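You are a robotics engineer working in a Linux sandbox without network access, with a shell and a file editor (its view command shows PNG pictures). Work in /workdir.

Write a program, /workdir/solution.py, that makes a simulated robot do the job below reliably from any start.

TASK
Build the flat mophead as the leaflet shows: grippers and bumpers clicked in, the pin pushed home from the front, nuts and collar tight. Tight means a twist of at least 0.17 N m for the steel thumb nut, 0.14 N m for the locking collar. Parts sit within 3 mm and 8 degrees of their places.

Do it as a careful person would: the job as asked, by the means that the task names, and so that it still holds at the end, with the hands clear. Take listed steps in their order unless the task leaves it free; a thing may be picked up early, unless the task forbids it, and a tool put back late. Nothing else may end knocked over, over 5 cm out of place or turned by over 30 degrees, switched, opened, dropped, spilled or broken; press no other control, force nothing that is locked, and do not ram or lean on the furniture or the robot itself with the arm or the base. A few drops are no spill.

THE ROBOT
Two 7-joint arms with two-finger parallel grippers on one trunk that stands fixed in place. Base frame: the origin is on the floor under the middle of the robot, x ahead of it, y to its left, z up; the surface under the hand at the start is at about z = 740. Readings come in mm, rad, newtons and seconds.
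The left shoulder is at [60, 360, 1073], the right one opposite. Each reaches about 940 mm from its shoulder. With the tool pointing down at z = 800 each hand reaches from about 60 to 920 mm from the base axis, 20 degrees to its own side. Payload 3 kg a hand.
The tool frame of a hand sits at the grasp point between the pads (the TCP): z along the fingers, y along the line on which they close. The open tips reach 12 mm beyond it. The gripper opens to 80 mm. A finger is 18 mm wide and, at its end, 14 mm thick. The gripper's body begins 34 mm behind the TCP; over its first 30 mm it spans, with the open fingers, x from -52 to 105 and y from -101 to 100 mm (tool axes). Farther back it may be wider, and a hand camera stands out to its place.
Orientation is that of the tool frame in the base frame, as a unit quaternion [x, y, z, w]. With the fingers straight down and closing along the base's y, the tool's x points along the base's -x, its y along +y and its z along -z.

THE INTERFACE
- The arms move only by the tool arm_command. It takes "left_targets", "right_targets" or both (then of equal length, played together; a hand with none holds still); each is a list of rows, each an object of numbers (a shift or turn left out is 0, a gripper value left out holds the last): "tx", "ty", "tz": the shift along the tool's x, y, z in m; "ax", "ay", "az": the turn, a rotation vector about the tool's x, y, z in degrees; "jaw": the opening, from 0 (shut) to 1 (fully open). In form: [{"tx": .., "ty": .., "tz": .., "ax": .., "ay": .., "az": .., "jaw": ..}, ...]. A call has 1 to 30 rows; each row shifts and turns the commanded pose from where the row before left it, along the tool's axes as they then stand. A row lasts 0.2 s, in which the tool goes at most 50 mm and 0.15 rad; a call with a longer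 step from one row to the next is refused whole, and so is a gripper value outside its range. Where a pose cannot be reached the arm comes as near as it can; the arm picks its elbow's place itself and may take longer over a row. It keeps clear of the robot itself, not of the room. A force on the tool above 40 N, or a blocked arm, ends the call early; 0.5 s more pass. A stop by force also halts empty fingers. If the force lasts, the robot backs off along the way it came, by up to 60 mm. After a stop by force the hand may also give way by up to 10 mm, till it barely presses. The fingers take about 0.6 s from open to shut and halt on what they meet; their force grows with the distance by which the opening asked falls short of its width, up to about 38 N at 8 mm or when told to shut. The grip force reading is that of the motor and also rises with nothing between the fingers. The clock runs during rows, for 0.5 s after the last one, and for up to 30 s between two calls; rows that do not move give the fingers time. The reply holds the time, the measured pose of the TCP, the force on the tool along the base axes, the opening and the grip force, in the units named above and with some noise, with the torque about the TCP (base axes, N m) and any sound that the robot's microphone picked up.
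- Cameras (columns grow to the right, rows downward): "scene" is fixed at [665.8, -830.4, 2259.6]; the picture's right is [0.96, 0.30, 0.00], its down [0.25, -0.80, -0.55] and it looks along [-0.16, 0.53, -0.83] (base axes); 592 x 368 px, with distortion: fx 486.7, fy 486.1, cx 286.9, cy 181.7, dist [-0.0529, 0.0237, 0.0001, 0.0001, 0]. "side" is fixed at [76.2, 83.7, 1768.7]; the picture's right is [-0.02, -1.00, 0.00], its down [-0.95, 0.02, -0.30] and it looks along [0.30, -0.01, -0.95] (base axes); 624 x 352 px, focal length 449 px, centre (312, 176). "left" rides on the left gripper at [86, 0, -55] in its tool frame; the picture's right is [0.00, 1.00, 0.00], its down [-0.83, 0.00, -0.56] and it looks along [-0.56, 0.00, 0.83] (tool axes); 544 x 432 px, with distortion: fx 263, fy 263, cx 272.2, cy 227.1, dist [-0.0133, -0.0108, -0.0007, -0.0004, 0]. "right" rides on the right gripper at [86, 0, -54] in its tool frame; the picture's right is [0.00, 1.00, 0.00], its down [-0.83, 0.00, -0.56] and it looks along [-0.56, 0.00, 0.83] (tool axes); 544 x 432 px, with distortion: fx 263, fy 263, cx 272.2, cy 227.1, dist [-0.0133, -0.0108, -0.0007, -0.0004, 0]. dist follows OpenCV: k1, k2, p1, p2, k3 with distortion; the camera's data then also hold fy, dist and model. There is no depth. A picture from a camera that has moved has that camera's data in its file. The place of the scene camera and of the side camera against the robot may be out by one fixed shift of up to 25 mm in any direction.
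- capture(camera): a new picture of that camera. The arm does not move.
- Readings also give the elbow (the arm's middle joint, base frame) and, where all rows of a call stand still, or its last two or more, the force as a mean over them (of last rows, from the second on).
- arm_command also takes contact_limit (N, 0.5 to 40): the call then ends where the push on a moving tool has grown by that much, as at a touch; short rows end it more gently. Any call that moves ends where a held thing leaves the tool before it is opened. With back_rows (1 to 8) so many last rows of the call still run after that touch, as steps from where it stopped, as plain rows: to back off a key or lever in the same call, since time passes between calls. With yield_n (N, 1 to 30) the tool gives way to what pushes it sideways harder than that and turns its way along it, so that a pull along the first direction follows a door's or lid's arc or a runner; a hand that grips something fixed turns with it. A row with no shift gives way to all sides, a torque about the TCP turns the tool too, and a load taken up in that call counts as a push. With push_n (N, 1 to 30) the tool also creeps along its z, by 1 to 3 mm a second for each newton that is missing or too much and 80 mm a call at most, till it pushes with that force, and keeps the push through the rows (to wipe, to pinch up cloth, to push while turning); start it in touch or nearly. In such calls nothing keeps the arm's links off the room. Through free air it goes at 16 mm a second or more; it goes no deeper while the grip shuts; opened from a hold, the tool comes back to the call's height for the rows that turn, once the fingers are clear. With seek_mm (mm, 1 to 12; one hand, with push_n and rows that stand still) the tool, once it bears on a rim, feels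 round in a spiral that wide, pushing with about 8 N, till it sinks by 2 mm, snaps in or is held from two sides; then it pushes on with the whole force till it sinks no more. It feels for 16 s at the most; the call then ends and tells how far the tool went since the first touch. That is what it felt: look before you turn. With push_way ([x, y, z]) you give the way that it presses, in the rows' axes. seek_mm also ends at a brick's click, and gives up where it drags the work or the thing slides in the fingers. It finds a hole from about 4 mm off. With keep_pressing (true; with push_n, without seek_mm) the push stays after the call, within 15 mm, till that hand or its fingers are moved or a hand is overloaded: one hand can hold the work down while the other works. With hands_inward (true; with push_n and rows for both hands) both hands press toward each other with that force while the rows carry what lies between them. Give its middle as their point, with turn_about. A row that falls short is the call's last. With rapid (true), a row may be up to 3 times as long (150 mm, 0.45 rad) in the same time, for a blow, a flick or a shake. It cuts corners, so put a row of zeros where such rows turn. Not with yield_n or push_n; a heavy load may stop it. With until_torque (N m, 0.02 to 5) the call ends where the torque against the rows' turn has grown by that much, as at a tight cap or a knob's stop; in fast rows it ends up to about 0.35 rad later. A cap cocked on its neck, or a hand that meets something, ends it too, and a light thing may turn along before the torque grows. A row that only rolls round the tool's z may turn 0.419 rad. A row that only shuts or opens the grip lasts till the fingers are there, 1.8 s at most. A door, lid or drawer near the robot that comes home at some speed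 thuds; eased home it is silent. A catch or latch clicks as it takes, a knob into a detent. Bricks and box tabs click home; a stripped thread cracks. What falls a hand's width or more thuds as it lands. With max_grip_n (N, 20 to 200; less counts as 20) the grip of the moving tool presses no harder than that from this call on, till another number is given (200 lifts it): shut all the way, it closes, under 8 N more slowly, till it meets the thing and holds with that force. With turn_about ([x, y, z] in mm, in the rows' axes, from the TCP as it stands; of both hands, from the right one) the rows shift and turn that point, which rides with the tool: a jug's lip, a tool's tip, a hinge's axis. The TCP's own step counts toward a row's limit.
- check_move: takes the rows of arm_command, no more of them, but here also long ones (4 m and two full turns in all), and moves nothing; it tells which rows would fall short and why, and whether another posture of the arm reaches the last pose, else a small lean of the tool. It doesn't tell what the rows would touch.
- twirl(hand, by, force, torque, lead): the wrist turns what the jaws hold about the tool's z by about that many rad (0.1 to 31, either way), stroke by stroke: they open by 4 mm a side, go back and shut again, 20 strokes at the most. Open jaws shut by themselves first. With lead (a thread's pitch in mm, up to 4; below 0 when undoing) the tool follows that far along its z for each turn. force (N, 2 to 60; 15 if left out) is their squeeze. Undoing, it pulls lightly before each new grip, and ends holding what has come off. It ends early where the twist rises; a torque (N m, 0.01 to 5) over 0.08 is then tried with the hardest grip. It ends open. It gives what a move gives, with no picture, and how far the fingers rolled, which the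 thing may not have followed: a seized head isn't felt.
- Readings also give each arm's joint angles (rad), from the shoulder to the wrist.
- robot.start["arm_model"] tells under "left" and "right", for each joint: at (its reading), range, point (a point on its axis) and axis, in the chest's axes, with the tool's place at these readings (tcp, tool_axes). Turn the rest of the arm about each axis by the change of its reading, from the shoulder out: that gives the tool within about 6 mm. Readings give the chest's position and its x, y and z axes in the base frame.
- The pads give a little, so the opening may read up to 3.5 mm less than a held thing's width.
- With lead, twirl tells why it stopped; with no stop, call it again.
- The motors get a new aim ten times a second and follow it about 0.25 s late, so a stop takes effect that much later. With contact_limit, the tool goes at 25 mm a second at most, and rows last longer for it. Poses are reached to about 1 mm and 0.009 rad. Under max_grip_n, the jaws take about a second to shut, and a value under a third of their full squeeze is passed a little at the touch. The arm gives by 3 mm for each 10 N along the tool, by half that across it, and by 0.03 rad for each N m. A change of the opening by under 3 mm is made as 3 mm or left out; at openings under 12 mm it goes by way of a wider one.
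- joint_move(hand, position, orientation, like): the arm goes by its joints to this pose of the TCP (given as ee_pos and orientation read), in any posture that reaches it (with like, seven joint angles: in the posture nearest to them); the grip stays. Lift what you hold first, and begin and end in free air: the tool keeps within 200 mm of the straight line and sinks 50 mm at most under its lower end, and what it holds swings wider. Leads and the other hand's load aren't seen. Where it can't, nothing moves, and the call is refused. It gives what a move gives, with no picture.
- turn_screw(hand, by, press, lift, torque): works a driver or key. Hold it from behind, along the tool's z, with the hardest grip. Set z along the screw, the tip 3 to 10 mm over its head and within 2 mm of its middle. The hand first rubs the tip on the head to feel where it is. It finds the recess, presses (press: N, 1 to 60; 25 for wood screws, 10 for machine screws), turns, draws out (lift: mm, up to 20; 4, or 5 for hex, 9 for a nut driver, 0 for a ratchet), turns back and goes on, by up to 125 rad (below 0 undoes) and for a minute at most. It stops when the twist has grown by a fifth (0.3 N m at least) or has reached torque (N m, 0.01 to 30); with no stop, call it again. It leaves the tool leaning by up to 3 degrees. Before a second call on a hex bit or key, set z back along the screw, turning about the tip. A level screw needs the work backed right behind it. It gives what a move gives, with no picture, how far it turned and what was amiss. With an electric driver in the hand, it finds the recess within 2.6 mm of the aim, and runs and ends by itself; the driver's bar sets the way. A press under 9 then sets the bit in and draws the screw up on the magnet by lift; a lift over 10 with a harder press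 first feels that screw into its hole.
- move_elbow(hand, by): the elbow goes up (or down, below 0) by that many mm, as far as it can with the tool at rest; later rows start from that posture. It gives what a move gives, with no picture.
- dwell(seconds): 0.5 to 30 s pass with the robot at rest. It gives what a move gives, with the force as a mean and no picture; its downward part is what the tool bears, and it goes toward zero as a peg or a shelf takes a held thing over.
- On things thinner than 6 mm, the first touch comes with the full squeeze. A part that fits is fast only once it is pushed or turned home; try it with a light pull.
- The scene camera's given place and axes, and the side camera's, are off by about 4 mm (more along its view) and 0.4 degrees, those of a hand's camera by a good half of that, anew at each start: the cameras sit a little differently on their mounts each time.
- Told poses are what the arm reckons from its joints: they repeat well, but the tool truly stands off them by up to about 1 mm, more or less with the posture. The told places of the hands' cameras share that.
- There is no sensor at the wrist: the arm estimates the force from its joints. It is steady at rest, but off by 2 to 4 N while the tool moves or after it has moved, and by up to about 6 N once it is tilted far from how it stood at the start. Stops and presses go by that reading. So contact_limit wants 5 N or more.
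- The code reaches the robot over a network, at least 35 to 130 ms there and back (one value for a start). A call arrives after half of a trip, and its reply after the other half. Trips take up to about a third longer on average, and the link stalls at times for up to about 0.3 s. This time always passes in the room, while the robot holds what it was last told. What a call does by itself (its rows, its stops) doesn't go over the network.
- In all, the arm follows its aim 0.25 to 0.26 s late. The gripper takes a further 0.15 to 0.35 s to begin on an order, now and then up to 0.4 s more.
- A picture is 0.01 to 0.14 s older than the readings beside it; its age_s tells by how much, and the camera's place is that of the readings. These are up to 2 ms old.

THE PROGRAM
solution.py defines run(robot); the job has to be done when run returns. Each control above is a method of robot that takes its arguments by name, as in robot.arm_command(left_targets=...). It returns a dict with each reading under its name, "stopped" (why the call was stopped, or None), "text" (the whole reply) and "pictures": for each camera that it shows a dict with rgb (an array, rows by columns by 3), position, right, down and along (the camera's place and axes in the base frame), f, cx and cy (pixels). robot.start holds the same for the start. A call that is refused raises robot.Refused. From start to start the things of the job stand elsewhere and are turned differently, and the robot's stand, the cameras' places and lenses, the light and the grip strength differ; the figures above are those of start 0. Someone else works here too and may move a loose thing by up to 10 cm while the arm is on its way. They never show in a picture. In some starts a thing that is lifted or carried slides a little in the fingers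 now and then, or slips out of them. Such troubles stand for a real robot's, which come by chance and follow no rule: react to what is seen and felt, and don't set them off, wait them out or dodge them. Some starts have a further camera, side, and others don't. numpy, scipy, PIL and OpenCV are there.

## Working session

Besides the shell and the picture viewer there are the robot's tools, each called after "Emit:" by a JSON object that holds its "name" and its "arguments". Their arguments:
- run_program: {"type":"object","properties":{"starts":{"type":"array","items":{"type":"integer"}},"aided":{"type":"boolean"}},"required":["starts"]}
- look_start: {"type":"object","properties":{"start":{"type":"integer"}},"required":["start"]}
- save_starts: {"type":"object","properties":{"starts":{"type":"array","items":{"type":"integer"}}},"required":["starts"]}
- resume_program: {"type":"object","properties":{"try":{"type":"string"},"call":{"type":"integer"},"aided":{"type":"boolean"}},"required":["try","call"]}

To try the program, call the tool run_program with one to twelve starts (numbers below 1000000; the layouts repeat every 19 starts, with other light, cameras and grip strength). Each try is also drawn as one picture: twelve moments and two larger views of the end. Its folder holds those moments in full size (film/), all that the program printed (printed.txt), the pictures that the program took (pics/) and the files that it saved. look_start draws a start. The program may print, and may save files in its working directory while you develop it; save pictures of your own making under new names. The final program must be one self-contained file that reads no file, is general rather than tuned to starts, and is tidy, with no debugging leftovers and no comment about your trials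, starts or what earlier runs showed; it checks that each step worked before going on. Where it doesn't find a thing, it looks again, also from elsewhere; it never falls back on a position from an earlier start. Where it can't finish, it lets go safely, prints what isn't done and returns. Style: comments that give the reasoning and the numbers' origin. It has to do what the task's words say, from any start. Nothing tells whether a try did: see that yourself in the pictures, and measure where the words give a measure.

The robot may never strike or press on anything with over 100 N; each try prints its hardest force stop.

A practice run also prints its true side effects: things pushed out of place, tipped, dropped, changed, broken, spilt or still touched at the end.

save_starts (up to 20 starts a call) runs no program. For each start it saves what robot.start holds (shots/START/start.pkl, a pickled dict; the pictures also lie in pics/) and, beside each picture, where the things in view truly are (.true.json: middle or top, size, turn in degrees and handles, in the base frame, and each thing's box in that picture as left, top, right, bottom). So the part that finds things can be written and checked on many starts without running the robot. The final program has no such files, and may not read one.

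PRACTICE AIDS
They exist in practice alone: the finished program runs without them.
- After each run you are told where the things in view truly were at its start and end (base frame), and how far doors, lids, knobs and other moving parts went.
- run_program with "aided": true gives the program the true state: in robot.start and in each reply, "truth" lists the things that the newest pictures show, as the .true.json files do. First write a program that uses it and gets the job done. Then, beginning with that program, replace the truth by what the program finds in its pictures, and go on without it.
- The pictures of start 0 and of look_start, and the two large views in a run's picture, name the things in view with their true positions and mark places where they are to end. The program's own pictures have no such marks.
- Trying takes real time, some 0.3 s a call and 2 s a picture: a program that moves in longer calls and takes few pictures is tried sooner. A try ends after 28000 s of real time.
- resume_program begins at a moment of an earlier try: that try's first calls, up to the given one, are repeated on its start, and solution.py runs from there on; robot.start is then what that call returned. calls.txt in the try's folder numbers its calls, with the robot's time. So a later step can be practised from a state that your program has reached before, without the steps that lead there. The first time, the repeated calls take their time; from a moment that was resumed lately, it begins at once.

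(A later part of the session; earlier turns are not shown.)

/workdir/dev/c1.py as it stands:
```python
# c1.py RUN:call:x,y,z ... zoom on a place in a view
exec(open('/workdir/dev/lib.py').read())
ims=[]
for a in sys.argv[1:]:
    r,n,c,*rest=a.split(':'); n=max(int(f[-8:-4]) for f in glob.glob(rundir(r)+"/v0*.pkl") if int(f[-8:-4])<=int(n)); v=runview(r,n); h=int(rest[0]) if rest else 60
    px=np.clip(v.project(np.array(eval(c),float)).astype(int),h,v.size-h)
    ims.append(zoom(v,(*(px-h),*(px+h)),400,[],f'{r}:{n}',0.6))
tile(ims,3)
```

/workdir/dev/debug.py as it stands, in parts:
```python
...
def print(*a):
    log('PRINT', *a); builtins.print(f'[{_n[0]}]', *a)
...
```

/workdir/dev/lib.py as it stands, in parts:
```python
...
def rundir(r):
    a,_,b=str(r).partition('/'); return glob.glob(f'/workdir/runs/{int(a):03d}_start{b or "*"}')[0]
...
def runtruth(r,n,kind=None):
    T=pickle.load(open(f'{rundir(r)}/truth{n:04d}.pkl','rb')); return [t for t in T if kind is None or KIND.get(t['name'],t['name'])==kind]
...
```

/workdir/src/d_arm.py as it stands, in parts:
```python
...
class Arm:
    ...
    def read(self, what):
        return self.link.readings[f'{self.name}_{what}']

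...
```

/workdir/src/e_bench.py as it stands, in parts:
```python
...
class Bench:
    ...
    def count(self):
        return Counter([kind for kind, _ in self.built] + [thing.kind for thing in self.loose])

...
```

Emit:
{"name": "run_program", "arguments": {"starts": [203,204,205,206,207,208,209,210], "aided": true}}

```text
start 203: the program ran to its end; ended at 1592 s after 755 calls; force stops 0; side effects: none; picture: runs/060_start203/film.png
truly, at the start (base frame, mm): bare mop frame middle [599.0, -12.0, 766.0], turned -94.0 degrees; saddle clamp middle [479.0, 151.0, 748.0], turned 82.0 degrees; saddle clamp middle [652.0, -389.0, 748.0], turned -151.0 degrees; swivel fork middle [714.0, 72.0, 762.0], turned 112.0 degrees; pole socket middle [475.0, -314.0, 788.0], turned 11.0 degrees; pivot pin middle [506.0, -44.0, 747.0], turned -6.0 degrees; cloth gripper middle [546.0, 386.0, 747.0], turned 81.0 degrees; cloth gripper middle [577.0, 217.0, 747.0], turned 70.0 degrees; cloth gripper middle [473.0, 321.0, 747.0], turned 123.0 degrees; cloth gripper middle [602.0, 343.0, 747.0], turned 98.0 degrees; end bumper middle [699.0, 290.0, 748.0], turned -125.0 degrees; steel thumb nut middle [503.0, -142.0, 747.0], turned -110.0 degrees; end bumper middle [798.0, -262.0, 748.0], turned -74.0 degrees; steel thumb nut middle [545.0, -342.0, 747.0], turned 113.0 degrees; locking collar middle [702.0, -100.0, 751.0], turned 52.0 degrees; socket stand middle [620.0, -280.0, 751.0], turned -90.0 degrees
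truly, at the end (base frame, mm): bare mop frame middle [603.0, -15.0, 766.0], turned -94.0 degrees; saddle clamp middle [606.0, 36.0, 766.0], turned 86.0 degrees; saddle clamp middle [600.0, -67.0, 766.0], turned -94.0 degrees; swivel fork middle [603.0, -15.0, 772.0], turned 86.0 degrees; pole socket middle [603.0, -15.0, 816.0], turned 86.0 degrees; pivot pin middle [596.0, -14.0, 784.0], turned -93.0 degrees; cloth gripper middle [571.0, -137.0, 758.0], turned 76.0 degrees; cloth gripper middle [635.0, 107.0, 758.0], turned 81.0 degrees; cloth gripper middle [619.0, -140.0, 758.0], turned 124.0 degrees; cloth gripper middle [587.0, 110.0, 758.0], turned 95.0 degrees; end bumper middle [615.0, 160.0, 758.0], turned -94.0 degrees; steel thumb nut middle [599.0, -79.0, 781.0], turned -42.0 degrees; end bumper middle [591.0, -191.0, 758.0], turned -94.0 degrees; steel thumb nut middle [607.0, 49.0, 781.0], turned 62.0 degrees; locking collar middle [603.0, -15.0, 857.0], turned 18.0 degrees; socket stand middle [614.0, -291.0, 751.0], turned -80.0 degrees
[254] Trouble in fitting clamp 1: DROP clamp.
[373] slide clamp [-5.19  0.06  1.68] [-0.11  2.78 -0.5 ]
[455] Trouble in fitting thumb nut 1: DROP nut.
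[678] slide pin [-1.39 -0.01  0.01] [-0.37 -2.07  0.36]
[755] The mophead is built.
[755] cpu 343 pics 181

start 204: the program ran to its end; ended at 1685 s after 934 calls; force stops 0; side effects: head nut on the floor; picture: runs/060_start204/film.png
truly, at the start (base frame, mm): bare mop frame middle [653.0, 64.0, 766.0], turned -95.0 degrees; saddle clamp middle [788.0, 124.0, 748.0], turned 84.0 degrees; saddle clamp middle [802.0, -324.0, 748.0], turned -104.0 degrees; swivel fork middle [793.0, 206.0, 762.0], turned -145.0 degrees; pole socket middle [588.0, -181.0, 761.0], turned 93.0 degrees; pivot pin middle [543.0, -46.0, 751.0], turned -89.0 degrees; cloth gripper middle [548.0, 393.0, 747.0], turned 105.0 degrees; cloth gripper middle [542.0, 260.0, 747.0], turned 105.0 degrees; cloth gripper middle [701.0, 422.0, 747.0], turned 99.0 degrees; cloth gripper middle [621.0, 304.0, 747.0], turned 75.0 degrees; end bumper middle [807.0, 331.0, 748.0], turned -82.0 degrees; steel thumb nut middle [543.0, -184.0, 747.0], turned 113.0 degrees; end bumper middle [838.0, -216.0, 748.0], turned -90.0 degrees; steel thumb nut middle [630.0, -289.0, 747.0], turned 60.0 degrees; locking collar middle [801.0, -15.0, 751.0], turned -169.0 degrees; pin rest middle [543.0, -46.0, 747.0], turned -89.0 degrees
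truly, at the end (base frame, mm): bare mop frame middle [656.0, 63.0, 766.0], turned -96.0 degrees; saddle clamp middle [651.0, 11.0, 766.0], turned -96.0 degrees; saddle clamp middle [661.0, 113.0, 766.0], turned 84.0 degrees; swivel fork middle [656.0, 63.0, 772.0], turned 84.0 degrees; pole socket middle [536.0, -260.0, 788.0], turned -120.0 degrees; pivot pin middle [705.0, -385.0, 746.0], turned 95.0 degrees; cloth gripper middle [644.0, 188.0, 758.0], turned 99.0 degrees; cloth gripper middle [692.0, 184.0, 758.0], turned 115.0 degrees; cloth gripper middle [667.0, -63.0, 758.0], turned 104.0 degrees; cloth gripper middle [619.0, -58.0, 758.0], turned 70.0 degrees; end bumper middle [673.0, 238.0, 758.0], turned -96.0 degrees; steel thumb nut middle [649.0, -1.0, 781.0], turned -119.0 degrees; end bumper middle [638.0, -112.0, 758.0], turned -96.0 degrees; steel thumb nut middle [291.0, -1676.0, 13.0], turned -154.0 degrees; locking collar middle [801.0, -15.0, 751.0], turned -169.0 degrees; socket stand middle [673.0, -195.0, 751.0], turned -75.0 degrees
[182] Trouble in fitting cloth gripper 4: the cloth gripper is not where it was.
[330] Trouble in fitting clamp 1: DROP clamp.
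[378] Trouble in fitting clamp 1: DROP clamp.
[552] Trouble in fitting thumb nut 1: DROP nut.
[643] Trouble in fitting thumb nut 2: the part was not found, or no hand can get at it.
[678] Trouble in fitting thumb nut 2: the part was not found, or no hand can get at it.
[711] Trouble in fitting thumb nut 2: the thumb nut is not where it was.
[773] Trouble in fitting thumb nut 2: the thumb nut is not where it was.
[805] Trouble in fitting thumb nut 2: the part was not found, or no hand can get at it.
[861] Trouble in fitting thumb nut 2: the thumb nut is not where it was.
[899] Trouble in fitting thumb nut 2: the thumb nut is not where it was.
[934] Trouble in fitting thumb nut 2: the part was not found, or no hand can get at it.
[934] Not done: fitting thumb nut 2, fitting the socket, fitting the pin, fitting the collar.
[934] cpu 1099 pics 297

start 205: the program ran to its end; ended at 1807 s after 869 calls; force stops 0; side effects: none; picture: runs/060_start205/film.png
truly, at the start (base frame, mm): bare mop frame middle [649.0, 88.0, 766.0], turned -95.0 degrees; saddle clamp middle [726.0, 422.0, 748.0], turned -155.0 degrees; saddle clamp middle [579.0, -151.0, 748.0], turned -9.0 degrees; swivel fork middle [516.0, -24.0, 762.0], turned -60.0 degrees; pole socket middle [811.0, -142.0, 788.0], turned -15.0 degrees; pivot pin middle [511.0, 131.0, 751.0], turned -124.0 degrees; cloth gripper middle [705.0, 326.0, 747.0], turned -88.0 degrees; cloth gripper middle [520.0, 335.0, 747.0], turned 15.0 degrees; cloth gripper middle [615.0, 383.0, 747.0], turned 101.0 degrees; cloth gripper middle [749.0, 260.0, 747.0], turned 79.0 degrees; end bumper middle [802.0, 347.0, 748.0], turned -72.0 degrees; steel thumb nut middle [682.0, -144.0, 747.0], turned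 55.0 degrees; end bumper middle [759.0, -265.0, 748.0], turned -96.0 degrees; steel thumb nut middle [553.0, -282.0, 747.0], turned -2.0 degrees; locking collar middle [754.0, -55.0, 751.0], turned 55.0 degrees; socket stand middle [670.0, -230.0, 751.0], turned -90.0 degrees
truly, at the end (base frame, mm): bare mop frame middle [649.0, 87.0, 766.0], turned -95.0 degrees; saddle clamp middle [654.0, 137.0, 766.0], turned 85.0 degrees; saddle clamp middle [645.0, 36.0, 766.0], turned -94.0 degrees; swivel fork middle [650.0, 87.0, 772.0], turned -95.0 degrees; pole socket middle [650.0, 86.0, 816.0], turned 84.0 degrees; pivot pin middle [642.0, 87.0, 784.0], turned -96.0 degrees; cloth gripper middle [636.0, 212.0, 758.0], turned -93.0 degrees; cloth gripper middle [684.0, 208.0, 758.0], turned 8.0 degrees; cloth gripper middle [614.0, -35.0, 758.0], turned 75.0 degrees; cloth gripper middle [662.0, -39.0, 758.0], turned 67.0 degrees; end bumper middle [665.0, 262.0, 758.0], turned -95.0 degrees; steel thumb nut middle [643.0, 23.0, 781.0], turned -62.0 degrees; end bumper middle [634.0, -89.0, 758.0], turned -95.0 degrees; steel thumb nut middle [655.0, 150.0, 781.0], turned -24.0 degrees; locking collar middle [650.0, 86.0, 857.0], turned 64.0 degrees; pin rest middle [510.0, 131.0, 747.0], turned -124.0 degrees
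[36] Trouble in fitting cloth gripper 1: the cloth gripper is not where it was.
[278] Trouble in fitting clamp 2: DROP clamp.
[311] Trouble in fitting clamp 2: the part was not found, or no hand can get at it.
[357] Trouble in fitting clamp 2: the clamp looks different each time.
[494] Trouble in fitting thumb nut 1: DROP nut.
[869] The mophead is built.
[869] cpu 839 pics 231

start 206: the program ran to its end; ended at 1596 s after 770 calls; force stops 0; side effects: none; picture: runs/060_start206/film.png
truly, at the start (base frame, mm): bare mop frame middle [624.0, 92.0, 766.0], turned -80.0 degrees; saddle clamp middle [793.0, 446.0, 748.0], turned 168.0 degrees; saddle clamp middle [480.0, -81.0, 748.0], turned 22.0 degrees; swivel fork middle [755.0, 150.0, 762.0], turned 76.0 degrees; pole socket middle [720.0, -343.0, 788.0], turned -102.0 degrees; pivot pin middle [477.0, 71.0, 748.0], turned -45.0 degrees; cloth gripper middle [477.0, 311.0, 747.0], turned 73.0 degrees; cloth gripper middle [466.0, 230.0, 747.0], turned 91.0 degrees; cloth gripper middle [529.0, 400.0, 747.0], turned 103.0 degrees; cloth gripper middle [607.0, 360.0, 747.0], turned 117.0 degrees; end bumper middle [697.0, 360.0, 748.0], turned -83.0 degrees; steel thumb nut middle [548.0, -224.0, 747.0], turned 75.0 degrees; end bumper middle [743.0, -222.0, 748.0], turned -47.0 degrees; steel thumb nut middle [568.0, -341.0, 747.0], turned 38.0 degrees; locking collar middle [758.0, -1.0, 751.0], turned 84.0 degrees; socket stand middle [620.0, -230.0, 751.0], turned -90.0 degrees
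truly, at the end (base frame, mm): bare mop frame middle [623.0, 91.0, 766.0], turned -80.0 degrees; saddle clamp middle [614.0, 141.0, 766.0], turned 100.0 degrees; saddle clamp middle [633.0, 39.0, 766.0], turned -80.0 degrees; swivel fork middle [623.0, 91.0, 772.0], turned 100.0 degrees; pole socket middle [623.0, 91.0, 816.0], turned -80.0 degrees; pivot pin middle [616.0, 89.0, 784.0], turned -80.0 degrees; cloth gripper middle [669.0, -27.0, 758.0], turned 87.0 degrees; cloth gripper middle [625.0, 217.0, 758.0], turned 115.0 degrees; cloth gripper middle [578.0, 208.0, 758.0], turned 113.0 degrees; cloth gripper middle [621.0, -36.0, 758.0], turned 111.0 degrees; end bumper middle [593.0, 264.0, 758.0], turned -80.0 degrees; steel thumb nut middle [635.0, 28.0, 781.0], turned 126.0 degrees; end bumper middle [654.0, -83.0, 758.0], turned -80.0 degrees; steel thumb nut middle [612.0, 154.0, 781.0], turned -92.0 degrees; locking collar middle [623.0, 91.0, 857.0], turned 19.0 degrees; socket stand middle [620.0, -230.0, 751.0], turned -90.0 degrees
[238] Trouble in fitting clamp 2: DROP clamp.
[308] Trouble in fitting thumb nut 1: DROP nut.
[401] Trouble in fitting thumb nut 2: the part was not found, or no hand can get at it.
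[437] Trouble in fitting thumb nut 2: the part was not found, or no hand can get at it.
[531] slide nut [-2.04  0.05  1.76] [ 0.02  2.26 -0.  ]
[533] slide nut [ 0.45 -0.01 -0.07] [-0.02 -4.68  0.  ]
[616] slide pin [-6.35 -0.02  5.06] [ 0.06 -6.37 -0.14]
[621] Trouble in fitting the pin: the pin is not where it was.
[770] The mophead is built.
[770] cpu 313 pics 204

start 207: the program ran to its end; ended at 1449 s after 678 calls; force stops 1, the hardest at 40 N; side effects: none; picture: runs/060_start207/film.png
truly, at the start (base frame, mm): bare mop frame middle [645.0, 9.0, 766.0], turned 91.0 degrees; saddle clamp middle [531.0, -124.0, 748.0], turned 86.0 degrees; saddle clamp middle [796.0, -1.0, 748.0], turned 72.0 degrees; swivel fork middle [816.0, 176.0, 762.0], turned 103.0 degrees; pole socket middle [501.0, -206.0, 788.0], turned 88.0 degrees; pivot pin middle [510.0, -9.0, 751.0], turned -98.0 degrees; cloth gripper middle [505.0, 218.0, 747.0], turned 55.0 degrees; cloth gripper middle [566.0, 330.0, 747.0], turned -117.0 degrees; cloth gripper middle [681.0, 334.0, 747.0], turned 4.0 degrees; cloth gripper middle [741.0, 235.0, 747.0], turned 61.0 degrees; end bumper middle [799.0, 303.0, 748.0], turned 113.0 degrees; steel thumb nut middle [593.0, -225.0, 747.0], turned 53.0 degrees; end bumper middle [781.0, -292.0, 748.0], turned -113.0 degrees; steel thumb nut middle [507.0, -307.0, 747.0], turned 95.0 degrees; locking collar middle [764.0, -80.0, 751.0], turned 72.0 degrees; socket stand middle [670.0, -280.0, 751.0], turned -90.0 degrees
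truly, at the end (base frame, mm): bare mop frame middle [650.0, 7.0, 766.0], turned 91.0 degrees; saddle clamp middle [652.0, -45.0, 766.0], turned -89.0 degrees; saddle clamp middle [649.0, 58.0, 766.0], turned 91.0 degrees; swivel fork middle [650.0, 8.0, 772.0], turned 91.0 degrees; pole socket middle [650.0, 8.0, 816.0], turned 91.0 degrees; pivot pin middle [643.0, 8.0, 784.0], turned -89.0 degrees; cloth gripper middle [623.0, 131.0, 758.0], turned 72.0 degrees; cloth gripper middle [677.0, -116.0, 758.0], turned -118.0 degrees; cloth gripper middle [671.0, 132.0, 758.0], turned 1.0 degrees; cloth gripper middle [629.0, -117.0, 758.0], turned 92.0 degrees; end bumper middle [646.0, 183.0, 758.0], turned 91.0 degrees; steel thumb nut middle [649.0, 71.0, 781.0], turned 5.0 degrees; end bumper middle [654.0, -168.0, 758.0], turned -89.0 degrees; steel thumb nut middle [651.0, -57.0, 781.0], turned 121.0 degrees; locking collar middle [650.0, 8.0, 857.0], turned 104.0 degrees; socket stand middle [670.0, -280.0, 751.0], turned -90.0 degrees
[211] Trouble in fitting clamp 1: the clamp is not where it was.
[260] Trouble in fitting clamp 1: DROP clamp.
[306] Trouble in fitting clamp 1: DROP clamp.
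[678] The mophead is built.
[678] cpu 254 pics 162

start 208: the program ran to its end; ended at 1435 s after 657 calls; force stops 0; side effects: none; picture: runs/060_start208/film.png
truly, at the start (base frame, mm): bare mop frame middle [658.0, 20.0, 766.0], turned -90.0 degrees; saddle clamp middle [669.0, 409.0, 748.0], turned 143.0 degrees; saddle clamp middle [803.0, -17.0, 748.0], turned 153.0 degrees; swivel fork middle [765.0, 134.0, 762.0], turned -47.0 degrees; pole socket middle [685.0, -362.0, 788.0], turned -117.0 degrees; pivot pin middle [559.0, -81.0, 747.0], turned 51.0 degrees; cloth gripper middle [524.0, 339.0, 747.0], turned -173.0 degrees; cloth gripper middle [544.0, 225.0, 747.0], turned 59.0 degrees; cloth gripper middle [699.0, 271.0, 747.0], turned 108.0 degrees; cloth gripper middle [768.0, 230.0, 747.0], turned 67.0 degrees; end bumper middle [741.0, 329.0, 748.0], turned -95.0 degrees; steel thumb nut middle [604.0, -218.0, 747.0], turned 57.0 degrees; end bumper middle [750.0, -214.0, 748.0], turned -96.0 degrees; steel thumb nut middle [548.0, -317.0, 747.0], turned 62.0 degrees; locking collar middle [804.0, -84.0, 751.0], turned -108.0 degrees; socket stand middle [670.0, -280.0, 751.0], turned -90.0 degrees
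truly, at the end (base frame, mm): bare mop frame middle [653.0, 19.0, 766.0], turned -88.0 degrees; saddle clamp middle [652.0, 71.0, 766.0], turned 92.0 degrees; saddle clamp middle [654.0, -31.0, 766.0], turned -88.0 degrees; swivel fork middle [653.0, 19.0, 772.0], turned -88.0 degrees; pole socket middle [653.0, 20.0, 816.0], turned -88.0 degrees; pivot pin middle [646.0, 19.0, 784.0], turned -84.0 degrees; cloth gripper middle [625.0, 143.0, 758.0], turned -172.0 degrees; cloth gripper middle [673.0, 144.0, 758.0], turned 76.0 degrees; cloth gripper middle [681.0, -104.0, 758.0], turned 124.0 degrees; cloth gripper middle [633.0, -105.0, 758.0], turned 83.0 degrees; end bumper middle [648.0, 195.0, 758.0], turned -89.0 degrees; steel thumb nut middle [651.0, 83.0, 781.0], turned 38.0 degrees; end bumper middle [658.0, -157.0, 758.0], turned -88.0 degrees; steel thumb nut middle [655.0, -45.0, 781.0], turned 73.0 degrees; locking collar middle [653.0, 20.0, 857.0], turned -47.0 degrees; socket stand middle [670.0, -280.0, 751.0], turned -90.0 degrees
[216] Trouble in fitting clamp 1: DROP clamp.
[264] Trouble in fitting clamp 1: DROP clamp.
[354] Trouble in fitting thumb nut 1: DROP nut.
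[464] slide nut [-0.15 -0.01  0.4 ] [-0.04 -5.12  0.  ]
[657] The mophead is built.
[657] cpu 261 pics 155

start 209: the program ran to its end; ended at 4506 s after 1371 calls; force stops 1, the hardest at 40 N; side effects: none; picture: runs/060_start209/film.png
truly, at the start (base frame, mm): bare mop frame middle [453.0, 61.0, 766.0], turned -91.0 degrees; saddle clamp middle [315.0, 389.0, 748.0], turned 39.0 degrees; saddle clamp middle [305.0, 249.0, 748.0], turned 17.0 degrees; swivel fork middle [318.0, 138.0, 762.0], turned -41.0 degrees; pole socket middle [361.0, -133.0, 788.0], turned 131.0 degrees; pivot pin middle [331.0, -73.0, 747.0], turned 109.0 degrees; cloth gripper middle [394.0, 444.0, 747.0], turned 74.0 degrees; cloth gripper middle [376.0, 315.0, 747.0], turned 101.0 degrees; cloth gripper middle [312.0, 329.0, 747.0], turned -178.0 degrees; cloth gripper middle [458.0, 347.0, 747.0], turned 117.0 degrees; end bumper middle [553.0, 332.0, 748.0], turned 123.0 degrees; steel thumb nut middle [402.0, -190.0, 747.0], turned 62.0 degrees; end bumper middle [586.0, -251.0, 748.0], turned -95.0 degrees; steel thumb nut middle [468.0, -308.0, 747.0], turned -82.0 degrees; locking collar middle [545.0, -37.0, 751.0], turned 72.0 degrees; pin rest middle [342.0, 60.0, 747.0], turned -90.0 degrees
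truly, at the end (base frame, mm): bare mop frame middle [440.0, 57.0, 766.0], turned -88.0 degrees; saddle clamp middle [438.0, 108.0, 766.0], turned 91.0 degrees; saddle clamp middle [441.0, 4.0, 766.0], turned -88.0 degrees; swivel fork middle [440.0, 56.0, 772.0], turned -88.0 degrees; pole socket middle [361.0, -133.0, 788.0], turned 131.0 degrees; pivot pin middle [331.0, -73.0, 747.0], turned 109.0 degrees; cloth gripper middle [411.0, 180.0, 758.0], turned 69.0 degrees; cloth gripper middle [420.0, -68.0, 758.0], turned 28.0 degrees; cloth gripper middle [468.0, -66.0, 758.0], turned -161.0 degrees; cloth gripper middle [459.0, 181.0, 758.0], turned 120.0 degrees; end bumper middle [433.0, 232.0, 758.0], turned 92.0 degrees; steel thumb nut middle [442.0, -7.0, 781.0], turned -73.0 degrees; end bumper middle [446.0, -119.0, 758.0], turned 92.0 degrees; steel thumb nut middle [438.0, 120.0, 781.0], turned -116.0 degrees; locking collar middle [589.0, -114.0, 751.0], turned 74.0 degrees; socket stand middle [470.0, -230.0, 751.0], turned -90.0 degrees
[246] Trouble in fitting clamp 2: DROP clamp.
[384] Trouble in fitting thumb nut 1: the thumb nut has slipped from the fingers.
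[491] Trouble in fitting thumb nut 2: the thumb nut is not where it was.
[536] Trouble in fitting thumb nut 2: the thumb nut has slipped from the fingers.
[571] Trouble in fitting thumb nut 2: the part was not found, or no hand can get at it.
[599] Trouble in fitting thumb nut 2: the part was not found, or no hand can get at it.
[648] slide nut [ 2.62 -0.03 -2.31] [ 0.1  -3.05 -0.02]
[650] slide nut [2.3  0.09 0.37] [-0.01  0.26 -0.  ]
[716] Trouble in tightening thumb nut 2: the thumb nut does not get tight.
[808] Trouble in tightening thumb nut 2: the thumb nut does not get tight.
[903] Trouble in tightening thumb nut 2: the thumb nut does not get tight.
[995] Trouble in tightening thumb nut 2: the thumb nut does not get tight.
[1089] Trouble in tightening thumb nut 2: the thumb nut does not get tight.
[1181] Trouble in tightening thumb nut 2: the thumb nut does not get tight.
[1275] Trouble in tightening thumb nut 2: the thumb nut does not get tight.
[1367] Trouble in tightening thumb nut 2: the thumb nut does not get tight.
[1371] Not done: tightening thumb nut 2, fitting the socket, fitting the pin, fitting the collar.
[1371] cpu 513 pics 302

start 210: the program ran to its end; ended at 1309 s after 614 calls; force stops 0; side effects: none; picture: runs/060_start210/film.png
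truly, at the start (base frame, mm): bare mop frame middle [564.0, -13.0, 766.0], turned -80.0 degrees; saddle clamp middle [403.0, 116.0, 748.0], turned -91.0 degrees; saddle clamp middle [683.0, -328.0, 748.0], turned -177.0 degrees; swivel fork middle [685.0, 156.0, 762.0], turned -111.0 degrees; pole socket middle [686.0, -14.0, 788.0], turned 33.0 degrees; pivot pin middle [412.0, 16.0, 751.0], turned -63.0 degrees; cloth gripper middle [495.0, 369.0, 747.0], turned 111.0 degrees; cloth gripper middle [485.0, 285.0, 747.0], turned 95.0 degrees; cloth gripper middle [424.0, 294.0, 747.0], turned 120.0 degrees; cloth gripper middle [591.0, 229.0, 747.0], turned 71.0 degrees; end bumper middle [666.0, 285.0, 748.0], turned 172.0 degrees; steel thumb nut middle [462.0, -249.0, 747.0], turned 126.0 degrees; end bumper middle [753.0, -246.0, 748.0], turned -2.0 degrees; steel thumb nut middle [394.0, -254.0, 747.0], turned -25.0 degrees; locking collar middle [680.0, -82.0, 751.0], turned 96.0 degrees; socket stand middle [570.0, -280.0, 751.0], turned -90.0 degrees
truly, at the end (base frame, mm): bare mop frame middle [560.0, -14.0, 766.0], turned -79.0 degrees; saddle clamp middle [570.0, -65.0, 766.0], turned -79.0 degrees; saddle clamp middle [550.0, 35.0, 766.0], turned 101.0 degrees; swivel fork middle [560.0, -14.0, 772.0], turned -79.0 degrees; pole socket middle [560.0, -15.0, 816.0], turned -80.0 degrees; pivot pin middle [553.0, -15.0, 783.0], turned -79.0 degrees; cloth gripper middle [560.0, 112.0, 758.0], turned 122.0 degrees; cloth gripper middle [607.0, -132.0, 758.0], turned 36.0 degrees; cloth gripper middle [560.0, -141.0, 758.0], turned 56.0 degrees; cloth gripper middle [513.0, 102.0, 757.0], turned 96.0 degrees; end bumper middle [526.0, 158.0,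 758.0], turned -79.0 degrees; steel thumb nut middle [548.0, 48.0, 781.0], turned 152.0 degrees; end bumper middle [593.0, -187.0, 758.0], turned -79.0 degrees; steel thumb nut middle [572.0, -77.0, 781.0], turned -29.0 degrees; locking collar middle [560.0, -15.0, 857.0], turned 152.0 degrees; socket stand middle [570.0, -280.0, 751.0], turned -90.0 degrees
[136] Trouble in fitting bumper 1: the bumper is not where it was.
[284] Trouble in fitting clamp 2: DROP clamp.
[513] slide pin [ 0.82 -0.07 -0.4 ] [ 0.11 -0.85 -0.16]
[614] The mophead is built.
[614] cpu 180 pics 141
```

```bash
cd /workdir; export OMP_NUM_THREADS=1; python3 dev/lg.py 60/209 525 720 '(PRINT|PLAN|shut|lower|twist|heard|take)' 230 | cut -c1-230 | head -70; python3 - <<'E'
exec(open('/workdir/dev/lib.py').read())
last=None
for f in sorted(glob.glob(rundir('60/209')+'/truth*.pkl')):
    n=int(f[-8:-4])
    if 370<n<830:
        s=str([(t['centre'],t.get('tilt')) for t in runtruth('60/209',n,'nut')])
        if s!=last and s.count('(')==2: print(n,s); last=s
E
```

```text
525 PLAN nut (nut (45.3) left grasp (627.1 -22.9 758.0 -0.0 22.0) w 23.8 seat (-64.0 0.0 34.5 -0.0 0.0) tool (451.9 119.6 792.5 -46.3 22.0) tipped False (629.3 -22.9 740.0 -0.0 0.0))
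532 take L 2 (625.1 -23.0 788.4 -0.4 21.8) F[-1.1 0.3 1.3] w36.0
533 take L 8 {cl: 8} (625.2 -21.6 758.0 0.1 22.1) F[-1.2 1.4 1.6] w36.0
534 shut L 1 (625.2 -21.6 757.9 0.1 22.1) F[-1.1 1.4 1.6] w23.5
535 FIT measure_grip nut (627.5 -22.9 739.9 0.0 0.0) 0.37 n 101 d [ 0.27 -1.47 -0.14 0 0 0 ]
535 FIT measure_grip nut (627.5 -21.3 739.6 0.0 0.0) 0.37 n 98 d [ 0.25 0.1 -0.35 0 0 0 ]
535 FIT measure_grip nut (630.5 -21.1 740.0 0.0 0.0) 0.46 n 95 d [ 1.01 0.19 0.35 0 0 0 ]
535 FIT measure_grip nut (629.6 -21.1 740.2 0.0 0.0) 0.47 n 96 d [ 1.1 0 0.19 0 0 0 ]
535 FIT measure_grip nut (630.1 -18.3 739.9 0.0 0.0) 0.25 n 107 d [-0.43 0.82 -0.11 0 0 0 ]
535 FIT measure_grip nut (630.1 -23.6 739.6 0.0 0.0) 0.30 n 110 d [-0.48 -0.5 -0.4 0 0 0 ]
535 FIT measure_grip nut (632.2 -21.1 739.6 0.0 0.0) 0.47 n 96 d [-0.32 0.03 -0.35 0 0 0 ]
535 FIT measure_grip nut (629.6 -21.1 740.2 0.0 0.0) 0.47 n 96 d [ 1.1 0 0.19 0 0 0 ]
535 FIT measure_grip nut (630.1 -18.3 739.9 0.0 0.0) 0.25 n 107 d [-0.43 0.82 -0.11 0 0 0 ]
535 FIT measure_grip nut (630.1 -23.6 739.6 0.0 0.0) 0.30 n 110 d [-0.48 -0.5 -0.4 0 0 0 ]
535 FIT sight_load held (627.1 -21.4 758.1 0.2 16.4) 0.51 n 100 d [-1.7 0.01 0.29 0.01 5.7 -0.02]
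535 FIT sight_load held (625.9 -21.4 757.6 0.1 22.2) 0.45 n 103 d [-0.37 -0.01 0.26 -0.04 -0.11 0.02]
535 FIT sight_load held (624.4 -21.4 757.7 0.2 16.2) 0.28 n 107 d [-0.25 -0.01 -0.37 0.11 0.21 -0.03]
535 FIT sight_load held (630.6 -21.3 759.2 0.2 10.9) 0.50 n 98 d [-0.62 0.01 -0.12 0.11 5.54 -0.06]
535 FIT sight_load held (627.6 -21.3 755.0 0.2 19.1) 0.28 n 100 d [ 0.37 0.02 0.15 -0.06 -2.69 0 ]
535 FIT sight_load held (627.1 -21.4 759.9 0.2 11.2) 0.51 n 100 d [-0.48 -0.01 1.2 0.15 5.24 -0.05]
535 FIT sight_load held (628.0 -21.4 757.7 0.2 13.5) 0.37 n 97 d [-0.82 -0.01 0.58 0 -2.1 0.01]
535 FIT sight_load held (627.0 -21.4 758.5 0.2 20.2) 0.46 n 101 d [-0.02 -0.01 -0.48 -0.01 1.22 0.01]
535 FIT sight_load held (624.4 -21.4 757.7 0.2 16.2) 0.28 n 107 d [-0.25 -0.01 -0.37 0.11 0.21 -0.03]
535 FIT sight_load held (630.6 -21.3 759.2 0.2 10.9) 0.50 n 98 d [-0.62 0.01 -0.12 0.11 5.54 -0.06]
535 FIT sight_load held (627.6 -21.3 755.0 0.2 19.1) 0.28 n 100 d [ 0.37 0.02 0.15 -0.06 -2.69 0 ]
535 FIT sight_load held (627.1 -21.4 759.9 0.2 11.2) 0.51 n 100 d [-0.48 -0.01 1.2 0.15 5.24 -0.05]
535 FIT sight_load held (628.0 -21.4 757.7 0.2 13.5) 0.37 n 97 d [-0.82 -0.01 0.58 0 -2.1 0.01]
535 FIT sight_load held (627.0 -21.4 758.5 0.2 20.2) 0.46 n 101 d [-0.02 -0.01 -0.48 -0.01 1.22 0.01]
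536 grip L 2 (625.8 -21.1 784.0 0.2 22.1) F[-1.2 0.2 2.1] w0.0 STOP2 the held thing left the tool
536 PRINT Trouble in fitting thumb nut 2: the thumb nut has slipped from the fingers.
571 PLAN nut None
571 PLAN drag None
571 PRINT Trouble in fitting thumb nut 2: the part was not found or no hand can get at it.
599 PLAN nut None
599 PLAN drag None
599 PRINT Trouble in fitting thumb nut 2: the part was not found or no hand can get at it.
629 PLAN nut (nut (78.1) left grasp (627.1 -20.8 758.0 -0.0 20.0) w 23.8 seat None tool None tipped True (630.6 -20.8 757.6 180.0 0.0))
634 PLAN nut (nut (48.0) left grasp (629.0 -19.9 758.0 0.1 22.0) w 23.8 seat (-64.0 0.0 34.5 -0.0 0.0) tool (451.9 120.4 792.5 -46.1 22.0) tipped False (631.3 -19.9 740.0 0.1 0.0))
640 take L 2 (626.9 -20.3 788.2 0.4 22.0) F[-2. 2.5 1.4] w35.4
641 take L 8 {cl: 8} (625.6 -19.9 757.2 0.1 22.1) F[-1.7 2.5 1.5] w35.4
642 shut L 1 (625.6 -19.8 757.1 0.1 22.1) F[-1.5 2.7 1.7] w23.5
643 FIT measure_grip nut (628.7 -20.7 739.9 0.1 0.0) 0.41 n 98 d [ 0.04 -0.85 -0.14 0 0 0 ]
643 FIT measure_grip nut (628.2 -20.6 739.9 0.1 0.0) 0.37 n 98 d [-0.38 -0.74 -0.12 0 0 0 ]
643 FIT measure_grip nut (630.2 -20.8 739.5 0.1 0.0) 0.38 n 99 d [-0.44 -0.11 -0.33 0 0 0 ]
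643 FIT measure_grip nut (626.7 -20.6 740.2 0.1 0.0) 0.39 n 102 d [ 0.01 0.12 0.36 0 0 0 ]
643 FIT measure_grip nut (628.7 -19.2 739.9 0.1 0.0) 0.33 n 97 d [ 0.03 -0.5 0.02 0 0 0 ]
643 FIT measure_grip nut (629.5 -22.0 739.9 0.1 0.0) 0.30 n 110 d [ 0.85 0.74 0.05 0 0 0 ]
643 FIT measure_grip nut (630.2 -20.8 739.5 0.1 0.0) 0.38 n 99 d [-0.44 -0.11 -0.33 0 0 0 ]
643 FIT measure_grip nut (626.7 -20.6 740.2 0.1 0.0) 0.39 n 102 d [ 0.01 0.12 0.36 0 0 0 ]
643 FIT measure_grip nut (628.7 -19.2 739.9 0.1 0.0) 0.33 n 97 d [ 0.03 -0.5 0.02 0 0 0 ]
643 FIT measure_grip nut (629.5 -22.0 739.9 0.1 0.0) 0.30 n 110 d [ 0.85 0.74 0.05 0 0 0 ]
643 FIT sight_load held (626.4 -19.9 756.8 0.1 23.8) 0.48 n 101 d [-0.4 0.01 0.55 0 -1.74 0 ]
643 FIT sight_load held (626.4 -19.9 756.8 0.1 23.8) 0.47 n 101 d [-0.42 0 0.57 -0.01 -1.69 0.01]
643 FIT sight_load held (623.5 -19.8 755.3 0.2 20.8) 0.31 n 108 d [ 0.23 0.07 0.22 0.03 3. -0.05]
643 FIT sight_load held (628.4 -19.8 757.9 0.1 19.3) 0.41 n 99 d [ 0.73 0.02 -0.25 0.06 4.52 -0.04]
643 FIT sight_load held (629.1 -19.8 754.0 0.2 21.7) 0.32 n 103 d [-1.33 0.09 0.61 -0.07 2.1 -0.02]
643 FIT sight_load held (626.6 -19.8 759.2 0.1 16.9) 0.38 n 103 d [-1.18 0.04 0.87 -0.17 6.93 0.06]
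643 FIT sight_load held (626.6 -19.9 756.8 0.1 23.5) 0.46 n 103 d [-0.19 -0.02 0.07 0 -4.68 0.01]
643 FIT sight_load held (626.6 -19.9 756.7 0.1 24.3) 0.46 n 101 d [-0.14 -0.01 0.12 0.01 4.5 0 ]
643 FIT sight_load held (623.5 -19.8 755.3 0.2 20.8) 0.31 n 108 d [ 0.23 0.07 0.22 0.03 3. -0.05]
643 FIT sight_load held (628.4 -19.8 757.9 0.1 19.3) 0.41 n 99 d [ 0.73 0.02 -0.25 0.06 4.52 -0.04]
643 FIT sight_load held (629.1 -19.8 754.0 0.2 21.7) 0.32 n 103 d [-1.33 0.09 0.61 -0.07 2.1 -0.02]
643 FIT sight_load held (626.6 -19.8 759.2 0.1 16.9) 0.38 n 103 d [-1.18 0.04 0.87 -0.17 6.93 0.06]
643 FIT sight_load held (626.6 -19.9 756.8 0.1 23.5) 0.46 n 103 d [-0.19 -0.02 0.07 0 -4.68 0.01]
643 FIT sight_load held (626.6 -19.9 756.7 0.1 24.3) 0.46 n 101 d [-0.14 -0.01 0.12 0.01 4.5 0 ]
644 grip L 2 (625.4 -20.1 782.9 0.1 22.0) F[-2.2 2.1 1.3] w23.5
648 PRINT slide nut [ 2.62 -0.03 -2.31] [ 0.1 -3.05 -0.02]
650 PRINT slide nut [2.3 0.09 0.37] [-0.01 0.26 0 ]
651 lower L 2 (456.8 118.5 811.4 -46.4 19.4) F[-2.5 1.7 1.4] w23.5
652 lower L 12 {cl: 5} (456.8 118.8 808.4 -46.4 19.3) F[-2.5 2.1 2. ] w23.5 STOP4 touch
375 [([402.0, -190.0, 747.0], 0), ([468.0, -308.0, 747.0], 0)]
391 [([402.0, -190.0, 747.0], 0), ([631.0, -22.0, 747.0], 180)]
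437 [([402.0, -191.0, 747.0], 2), ([631.0, -22.0, 747.0], 180)]
442 [([451.0, -7.0, 843.0], 2), ([631.0, -22.0, 747.0], 180)]
444 [([452.0, -6.0, 809.0], 2), ([631.0, -22.0, 747.0], 180)]
449 [([451.0, -6.0, 787.0], 0), ([631.0, -22.0, 747.0], 180)]
485 [([452.0, -8.0, 781.0], 0), ([631.0, -22.0, 747.0], 180)]
535 [([452.0, -8.0, 781.0], 0), ([631.0, -21.0, 747.0], 180)]
543 [([452.0, -8.0, 781.0], 0), ([632.0, -20.0, 747.0], 180)]
648 [([452.0, -8.0, 781.0], 0), ([456.0, 116.0, 843.0], 180)]
650 [([452.0, -8.0, 781.0], 0), ([460.0, 115.0, 807.0], 177)]
658 [([452.0, -8.0, 781.0], 0), ([454.0, 119.0, 781.0], 180)]
722 [([452.0, -8.0, 781.0], 0), ([455.0, 120.0, 781.0], 180)]
815 [([450.0, -8.0, 781.0], 0), ([450.0, 120.0, 781.0], 180)]
```

```bash
cd /workdir; export OMP_NUM_THREADS=1; python3 dev/lg.py 60/209 626 662 '' 200 | grep -v "measure_grip\|sight_load\|survey" | cut -c1-200 | head -60; grep -n "^def true_way_up" -B8 -A26 src/c_find.py; python3 dev/c1.py 60/209:633:631,-21,747:40 60/209:639:631,-21,747:60 60/209:658:454,119,781:60
```

```text
629 SURVEY frame (452.2 54.8 740.0 -91.1 0.0) leaf (647.5 25.0 740.0 -91.5 0.0) ((255.0) (-442.5) (560.0)) {1: (585.0)} [(socket (360.1 -133.6 740.0 166.7 0.0)) (collar (588.1 -114.5 740.0 0.0 0.0)) (
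629 fix [(array([-0.16 -0.51 -0.17]) array([-0.43 -0.16 4.99] dtype=float32)) (array([1.41 1.95 6.1 ]) array([-0.38 -0.12 5.08] dtype=float32))]
629 STEP fitting thumb nut 2
629 PLAN nut (nut (78.1) left grasp (627.1 -20.8 758.0 -0.0 20.0) w 23.8 seat None tool None tipped True (630.6 -20.8 757.6 180.0 0.0))
630 try_routes L J (626.8 -20.7 873.1 0.0 20.0) F[-1.5 2.3 1.9] w80.0
631 approach L 1 (627.3 -20.7 872.9 -0.0 20.0) F[-1.1 2.2 1.3] w35.4
632 FIT refit nut (630.1 -20.1 757.3 -180.0 1.4) 0.77 n 110 d [-0.45 -0.73 0.27 -0.13 -1.39 0 ]
632 FIT refit nut (630.3 -20.1 757.1 -179.9 1.5) 0.77 n 110 d [-0.26 -0.73 0.53 -0.5 -1.4 -0.06]
633 approach L 3 (626.4 -19.7 803.1 0.0 18.7) F[-1.6 0.7 2.3] w35.4
634 FIT refit nut (631.9 -20.0 754.6 -179.9 2.2) 0.61 n 246 d [ 2.08 -0.14 2.89 0.86 -0.75 -0.02]
634 FIT refit nut (631.2 -20.1 755.7 -179.9 0.9) 0.56 n 251 d [ 1.3 -0.04 1.86 0.41 0.47 -0.03]
634 FIT refit nut (638.6 -19.5 753.0 -180.0 5.7) 0.39 n 236 d [ 2.66 -0.46 1.36 1.55 -3.21 -0.05]
634 FIT refit nut (629.7 -19.7 752.6 -179.8 2.9) 0.38 n 247 d [ 1.84 -0.29 2.06 -2.71 0.4 -0.04]
634 FIT refit nut (632.9 -24.1 753.2 -179.7 7.0) 0.31 n 244 d [ 0.95 0.08 1.4 -7.25 0.65 -0.02]
634 FIT refit nut (632.7 -15.5 753.3 -179.5 6.2) 0.37 n 243 d [ 0.78 -0.48 1.36 -6.17 -0.09 -0.18]
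634 FIT refit nut (632.7 -18.8 750.7 -179.3 9.4) 0.40 n 242 d [ 0.88 -1.15 -0.08 -8.47 -2.6 -0.08]
634 FIT refit nut (631.8 -20.2 758.6 -179.9 6.0) 0.44 n 253 d [-0.27 0.21 0.06 1.87 7.67 0.03]
634 FIT refit nut (632.3 -20.0 754.1 -179.8 1.4) 0.59 n 245 d [ 0.35 0.07 0.49 -7.7 0.85 -0.22]
634 FIT refit nut (632.3 -20.0 754.1 179.8 0.9) 0.61 n 246 d [ 0.36 -0.09 0.51 7.74 1.23 0.33]
634 FIT refit nut (632.2 -20.0 754.2 -179.9 0.7) 0.59 n 247 d [ 0.18 -0.02 0.4 -0.3 -5.2 -0.07]
634 FIT refit nut (632.3 -20.0 754.1 -179.9 4.7) 0.61 n 246 d [ 0.45 -0.01 0.49 0.23 5.52 -0.07]
634 FIT refit nut (632.2 -20.0 754.2 164.2 4.1) 0.62 n 246 d [ 0.29 -0.09 0.41 -0.76 -1.78 -0.05]
634 FIT refit nut (632.3 -19.9 754.1 -163.9 3.8) 0.60 n 246 d [ 0.38 0.05 0.51 0.29 -1.62 -0.05]
634 FIT refit nut (638.6 -19.5 753.0 -180.0 5.7) 0.39 n 236 d [ 2.66 -0.46 1.36 1.55 -3.21 -0.05]
634 FIT refit nut (629.7 -19.7 752.6 -179.8 2.9) 0.38 n 247 d [ 1.84 -0.29 2.06 -2.71 0.4 -0.04]
634 FIT refit nut (632.9 -24.1 753.2 -179.7 7.0) 0.31 n 244 d [ 0.95 0.08 1.4 -7.25 0.65 -0.02]
634 FIT refit nut (632.7 -15.5 753.3 -179.5 6.2) 0.37 n 243 d [ 0.78 -0.48 1.36 -6.17 -0.09 -0.18]
634 FIT refit nut (632.7 -18.8 750.7 -179.3 9.4) 0.40 n 242 d [ 0.88 -1.15 -0.08 -8.47 -2.6 -0.08]
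634 FIT refit nut (631.8 -20.2 758.6 -179.9 6.0) 0.44 n 253 d [-0.27 0.21 0.06 1.87 7.67 0.03]
634 FIT refit nut (632.3 -20.0 754.1 -179.8 1.4) 0.59 n 245 d [ 0.35 0.07 0.49 -7.7 0.85 -0.22]
634 FIT refit nut (632.3 -20.0 754.1 179.8 0.9) 0.61 n 246 d [ 0.36 -0.09 0.51 7.74 1.23 0.33]
634 FIT refit nut (632.2 -20.0 754.2 -179.9 0.7) 0.59 n 247 d [ 0.18 -0.02 0.4 -0.3 -5.2 -0.07]
634 FIT refit nut (632.3 -20.0 754.1 -179.9 4.7) 0.61 n 246 d [ 0.45 -0.01 0.49 0.23 5.52 -0.07]
634 FIT refit nut (632.2 -20.0 754.2 164.2 4.1) 0.62 n 246 d [ 0.29 -0.09 0.41 -0.76 -1.78 -0.05]
634 FIT refit nut (632.3 -19.9 754.1 -163.9 3.8) 0.60 n 246 d [ 0.38 0.05 0.51 0.29 -1.62 -0.05]
634 FIT approach held (632.1 -20.0 755.0 -179.9 2.2) 0.41 n 45 d [ 0.14 0.03 -0.34 0 0 0 ]
634 FIT approach held (631.3 -19.9 736.7 0.1 2.2) 0.00 n 0 d [0 0 0 0 0 0.]
634 PLAN nut (nut (48.0) left grasp (629.0 -19.9 758.0 0.1 22.0) w 23.8 seat (-64.0 0.0 34.5 -0.0 0.0) tool (451.9 120.4 792.5 -46.1 22.0) tipped False (631.3 -19.9 740.0 0.1 0.0))
635 try_routes L J (629.6 -19.6 873.3 -0.1 21.9) F[-1.3 1.5 2. ] w35.4
636 try_routes L 1 {cl: 12} (628.2 -19.6 873.1 -0.0 22.3) F[-1.5 1.7 1.7] w35.4
637 FIT refit nut (629.8 -20.1 739.6 0.1 0.0) 0.67 n 71 d [-1.48 -0.26 -0.4 0 0 0 ]
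637 FIT refit nut (631.8 -20.1 740.2 0.1 0.0) 0.47 n 71 d [ 0.55 -0.27 0.24 0 0 0 ]
637 FIT refit nut (632.8 -20.1 739.8 0.1 0.0) 0.60 n 71 d [-1.01 0.03 0.19 0 0 0 ]
637 FIT refit nut (627.0 -20.1 739.3 0.1 0.0) 0.47 n 71 d [ 1.19 0.05 -0.29 0 0 0 ]
637 FIT refit nut (630.0 -16.9 739.5 0.1 0.0) 0.43 n 71 d [ 0.25 -0.75 -0.1 0 0 0 ]
637 FIT refit nut (629.9 -22.8 739.7 0.1 0.0) 0.38 n 71 d [ 0.15 1.34 0.07 0 0 0 ]
637 FIT refit nut (632.8 -20.1 739.8 0.1 0.0) 0.60 n 71 d [-1.01 0.03 0.19 0 0 0 ]
637 FIT refit nut (627.0 -20.1 739.3 0.1 0.0) 0.47 n 71 d [ 1.19 0.05 -0.29 0 0 0 ]
637 FIT refit nut (630.0 -16.9 739.5 0.1 0.0) 0.43 n 71 d [ 0.25 -0.75 -0.1 0 0 0 ]
637 FIT refit nut (629.9 -22.8 739.7 0.1 0.0) 0.38 n 71 d [ 0.15 1.34 0.07 0 0 0 ]
638 approach L 3 (627.5 -20.9 802.5 0.0 21.8) F[-2.2 1.8 0.3] w35.4
639 FIT refit nut (628.6 -20.0 739.4 0.1 0.0) 0.50 n 100 d [-1.19 0.15 -0.57 0 0 0 ]
639 FIT refit nut (628.7 -20.0 739.7 0.1 0.0) 0.50 n 102 d [-1.13 0.12 -0.25 0 0 0 ]
639 FIT refit nut (632.9 -19.5 739.6 0.1 0.0) 0.39 n 101 d [ 0.31 0.49 0.2 0 0 0 ]
639 FIT refit nut (624.6 -20.5 739.2 0.1 0.0) 0.29 n 102 d [-0.01 -0.52 -0.26 0 0 0 ]
639 FIT refit nut (628.9 -16.1 739.5 0.1 0.0) 0.29 n 99 d [ 0.34 -0.1 0.08 0 0 0 ]
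639 FIT refit nut (628.8 -23.7 739.4 0.1 0.0) 0.27 n 100 d [ 0.18 0.26 -0.04 0 0 0 ]
639 FIT refit nut (632.9 -19.5 739.6 0.1 0.0) 0.39 n 101 d [ 0.31 0.49 0.2 0 0 0 ]
639 FIT refit nut (624.6 -20.5 739.2 0.1 0.0) 0.29 n 102 d [-0.01 -0.52 -0.26 0 0 0 ]
639 FIT refit nut (628.9 -16.1 739.5 0.1 0.0) 0.29 n 99 d [ 0.34 -0.1 0.08 0 0 0 ]
208-    darker = []
209-    for view in views:
210-        inner, outer = (view.sample('log', view.project(pose((*bore.at, bore.span[1]) + radius * ring))[None])[0, :, 2]
211-                        for radius in (1.0, bore.radius + 3.5))
212-        darker.append(np.median(outer) - inner.mean())
213-    return float(np.clip(np.median(darker) / 0.4, 0, 1))
214-
215-
216:def true_way_up(views, kind, pose):
217-    """The pose, or else the one turned over. Where an underside shows, 0.5 to 1 of its edges are met;
218-    on a top face, chance meets up to 0.4 of them."""
219-    if kind not in UNDERSIDES:
220-        return pose
221-    height, marks = UNDERSIDES[kind]
222-    shape = [Placed(solid, Pose(), False) for solid in SHAPES[kind]] + marks
223-
224-    def met(guess):
225-        fit = fit_shape(views, shape, guess, (0.7, 0.7, 1, 0, 0, 0), (), (2,))
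226-        return fit.share if fit.count > 20 else 0.45
227-
228-    return max(pose, pose @ Pose((0, 0, 2 * height), rot('x', 180)), key=met)
229-
230-
231-# The turns that bring a part onto each of its faces or to a lean, and after how many degrees its outline repeats.
232-WHEEL = [('x', 0, 1), ('x', 30, 360), ('x', 90, 180), ('x', 180, 1)]
233-LANDINGS = {'gripper': WHEEL, 'nut': WHEEL, 'collar': WHEEL[:3], 'pin': [('y', 6, 360), ('y', -12, 360)],
234-            'socket': [('x', 0, 180)] + [(axis, angle, 360) for axis in 'xy' for angle in (70, 90, 105)],
235-            'bumper': [('x', 0, 180), ('x', 16, 360), ('y', 90, 180)],
236-            'fork': [('x', 0, 180), ('x', 180, 180)] + [(axis, angle, 360) for axis in 'xy' for angle in (22, 60, 90)],
237-            'clamp': [('x', 0, 360), ('x', 180, 180), ('x', 90, 180), ('y', 90, 180), ('y', 15, 360), ('y', -15, 360)]}
238-HIDDEN_EDGE = 0.35     # an edge that can't be seen counts as much as one that is met by chance
239-
240-
241-class Hunt(Search):
242-    """The search for a part that has tumbled. It may lie on any face, and on the frame, whose plate is
```

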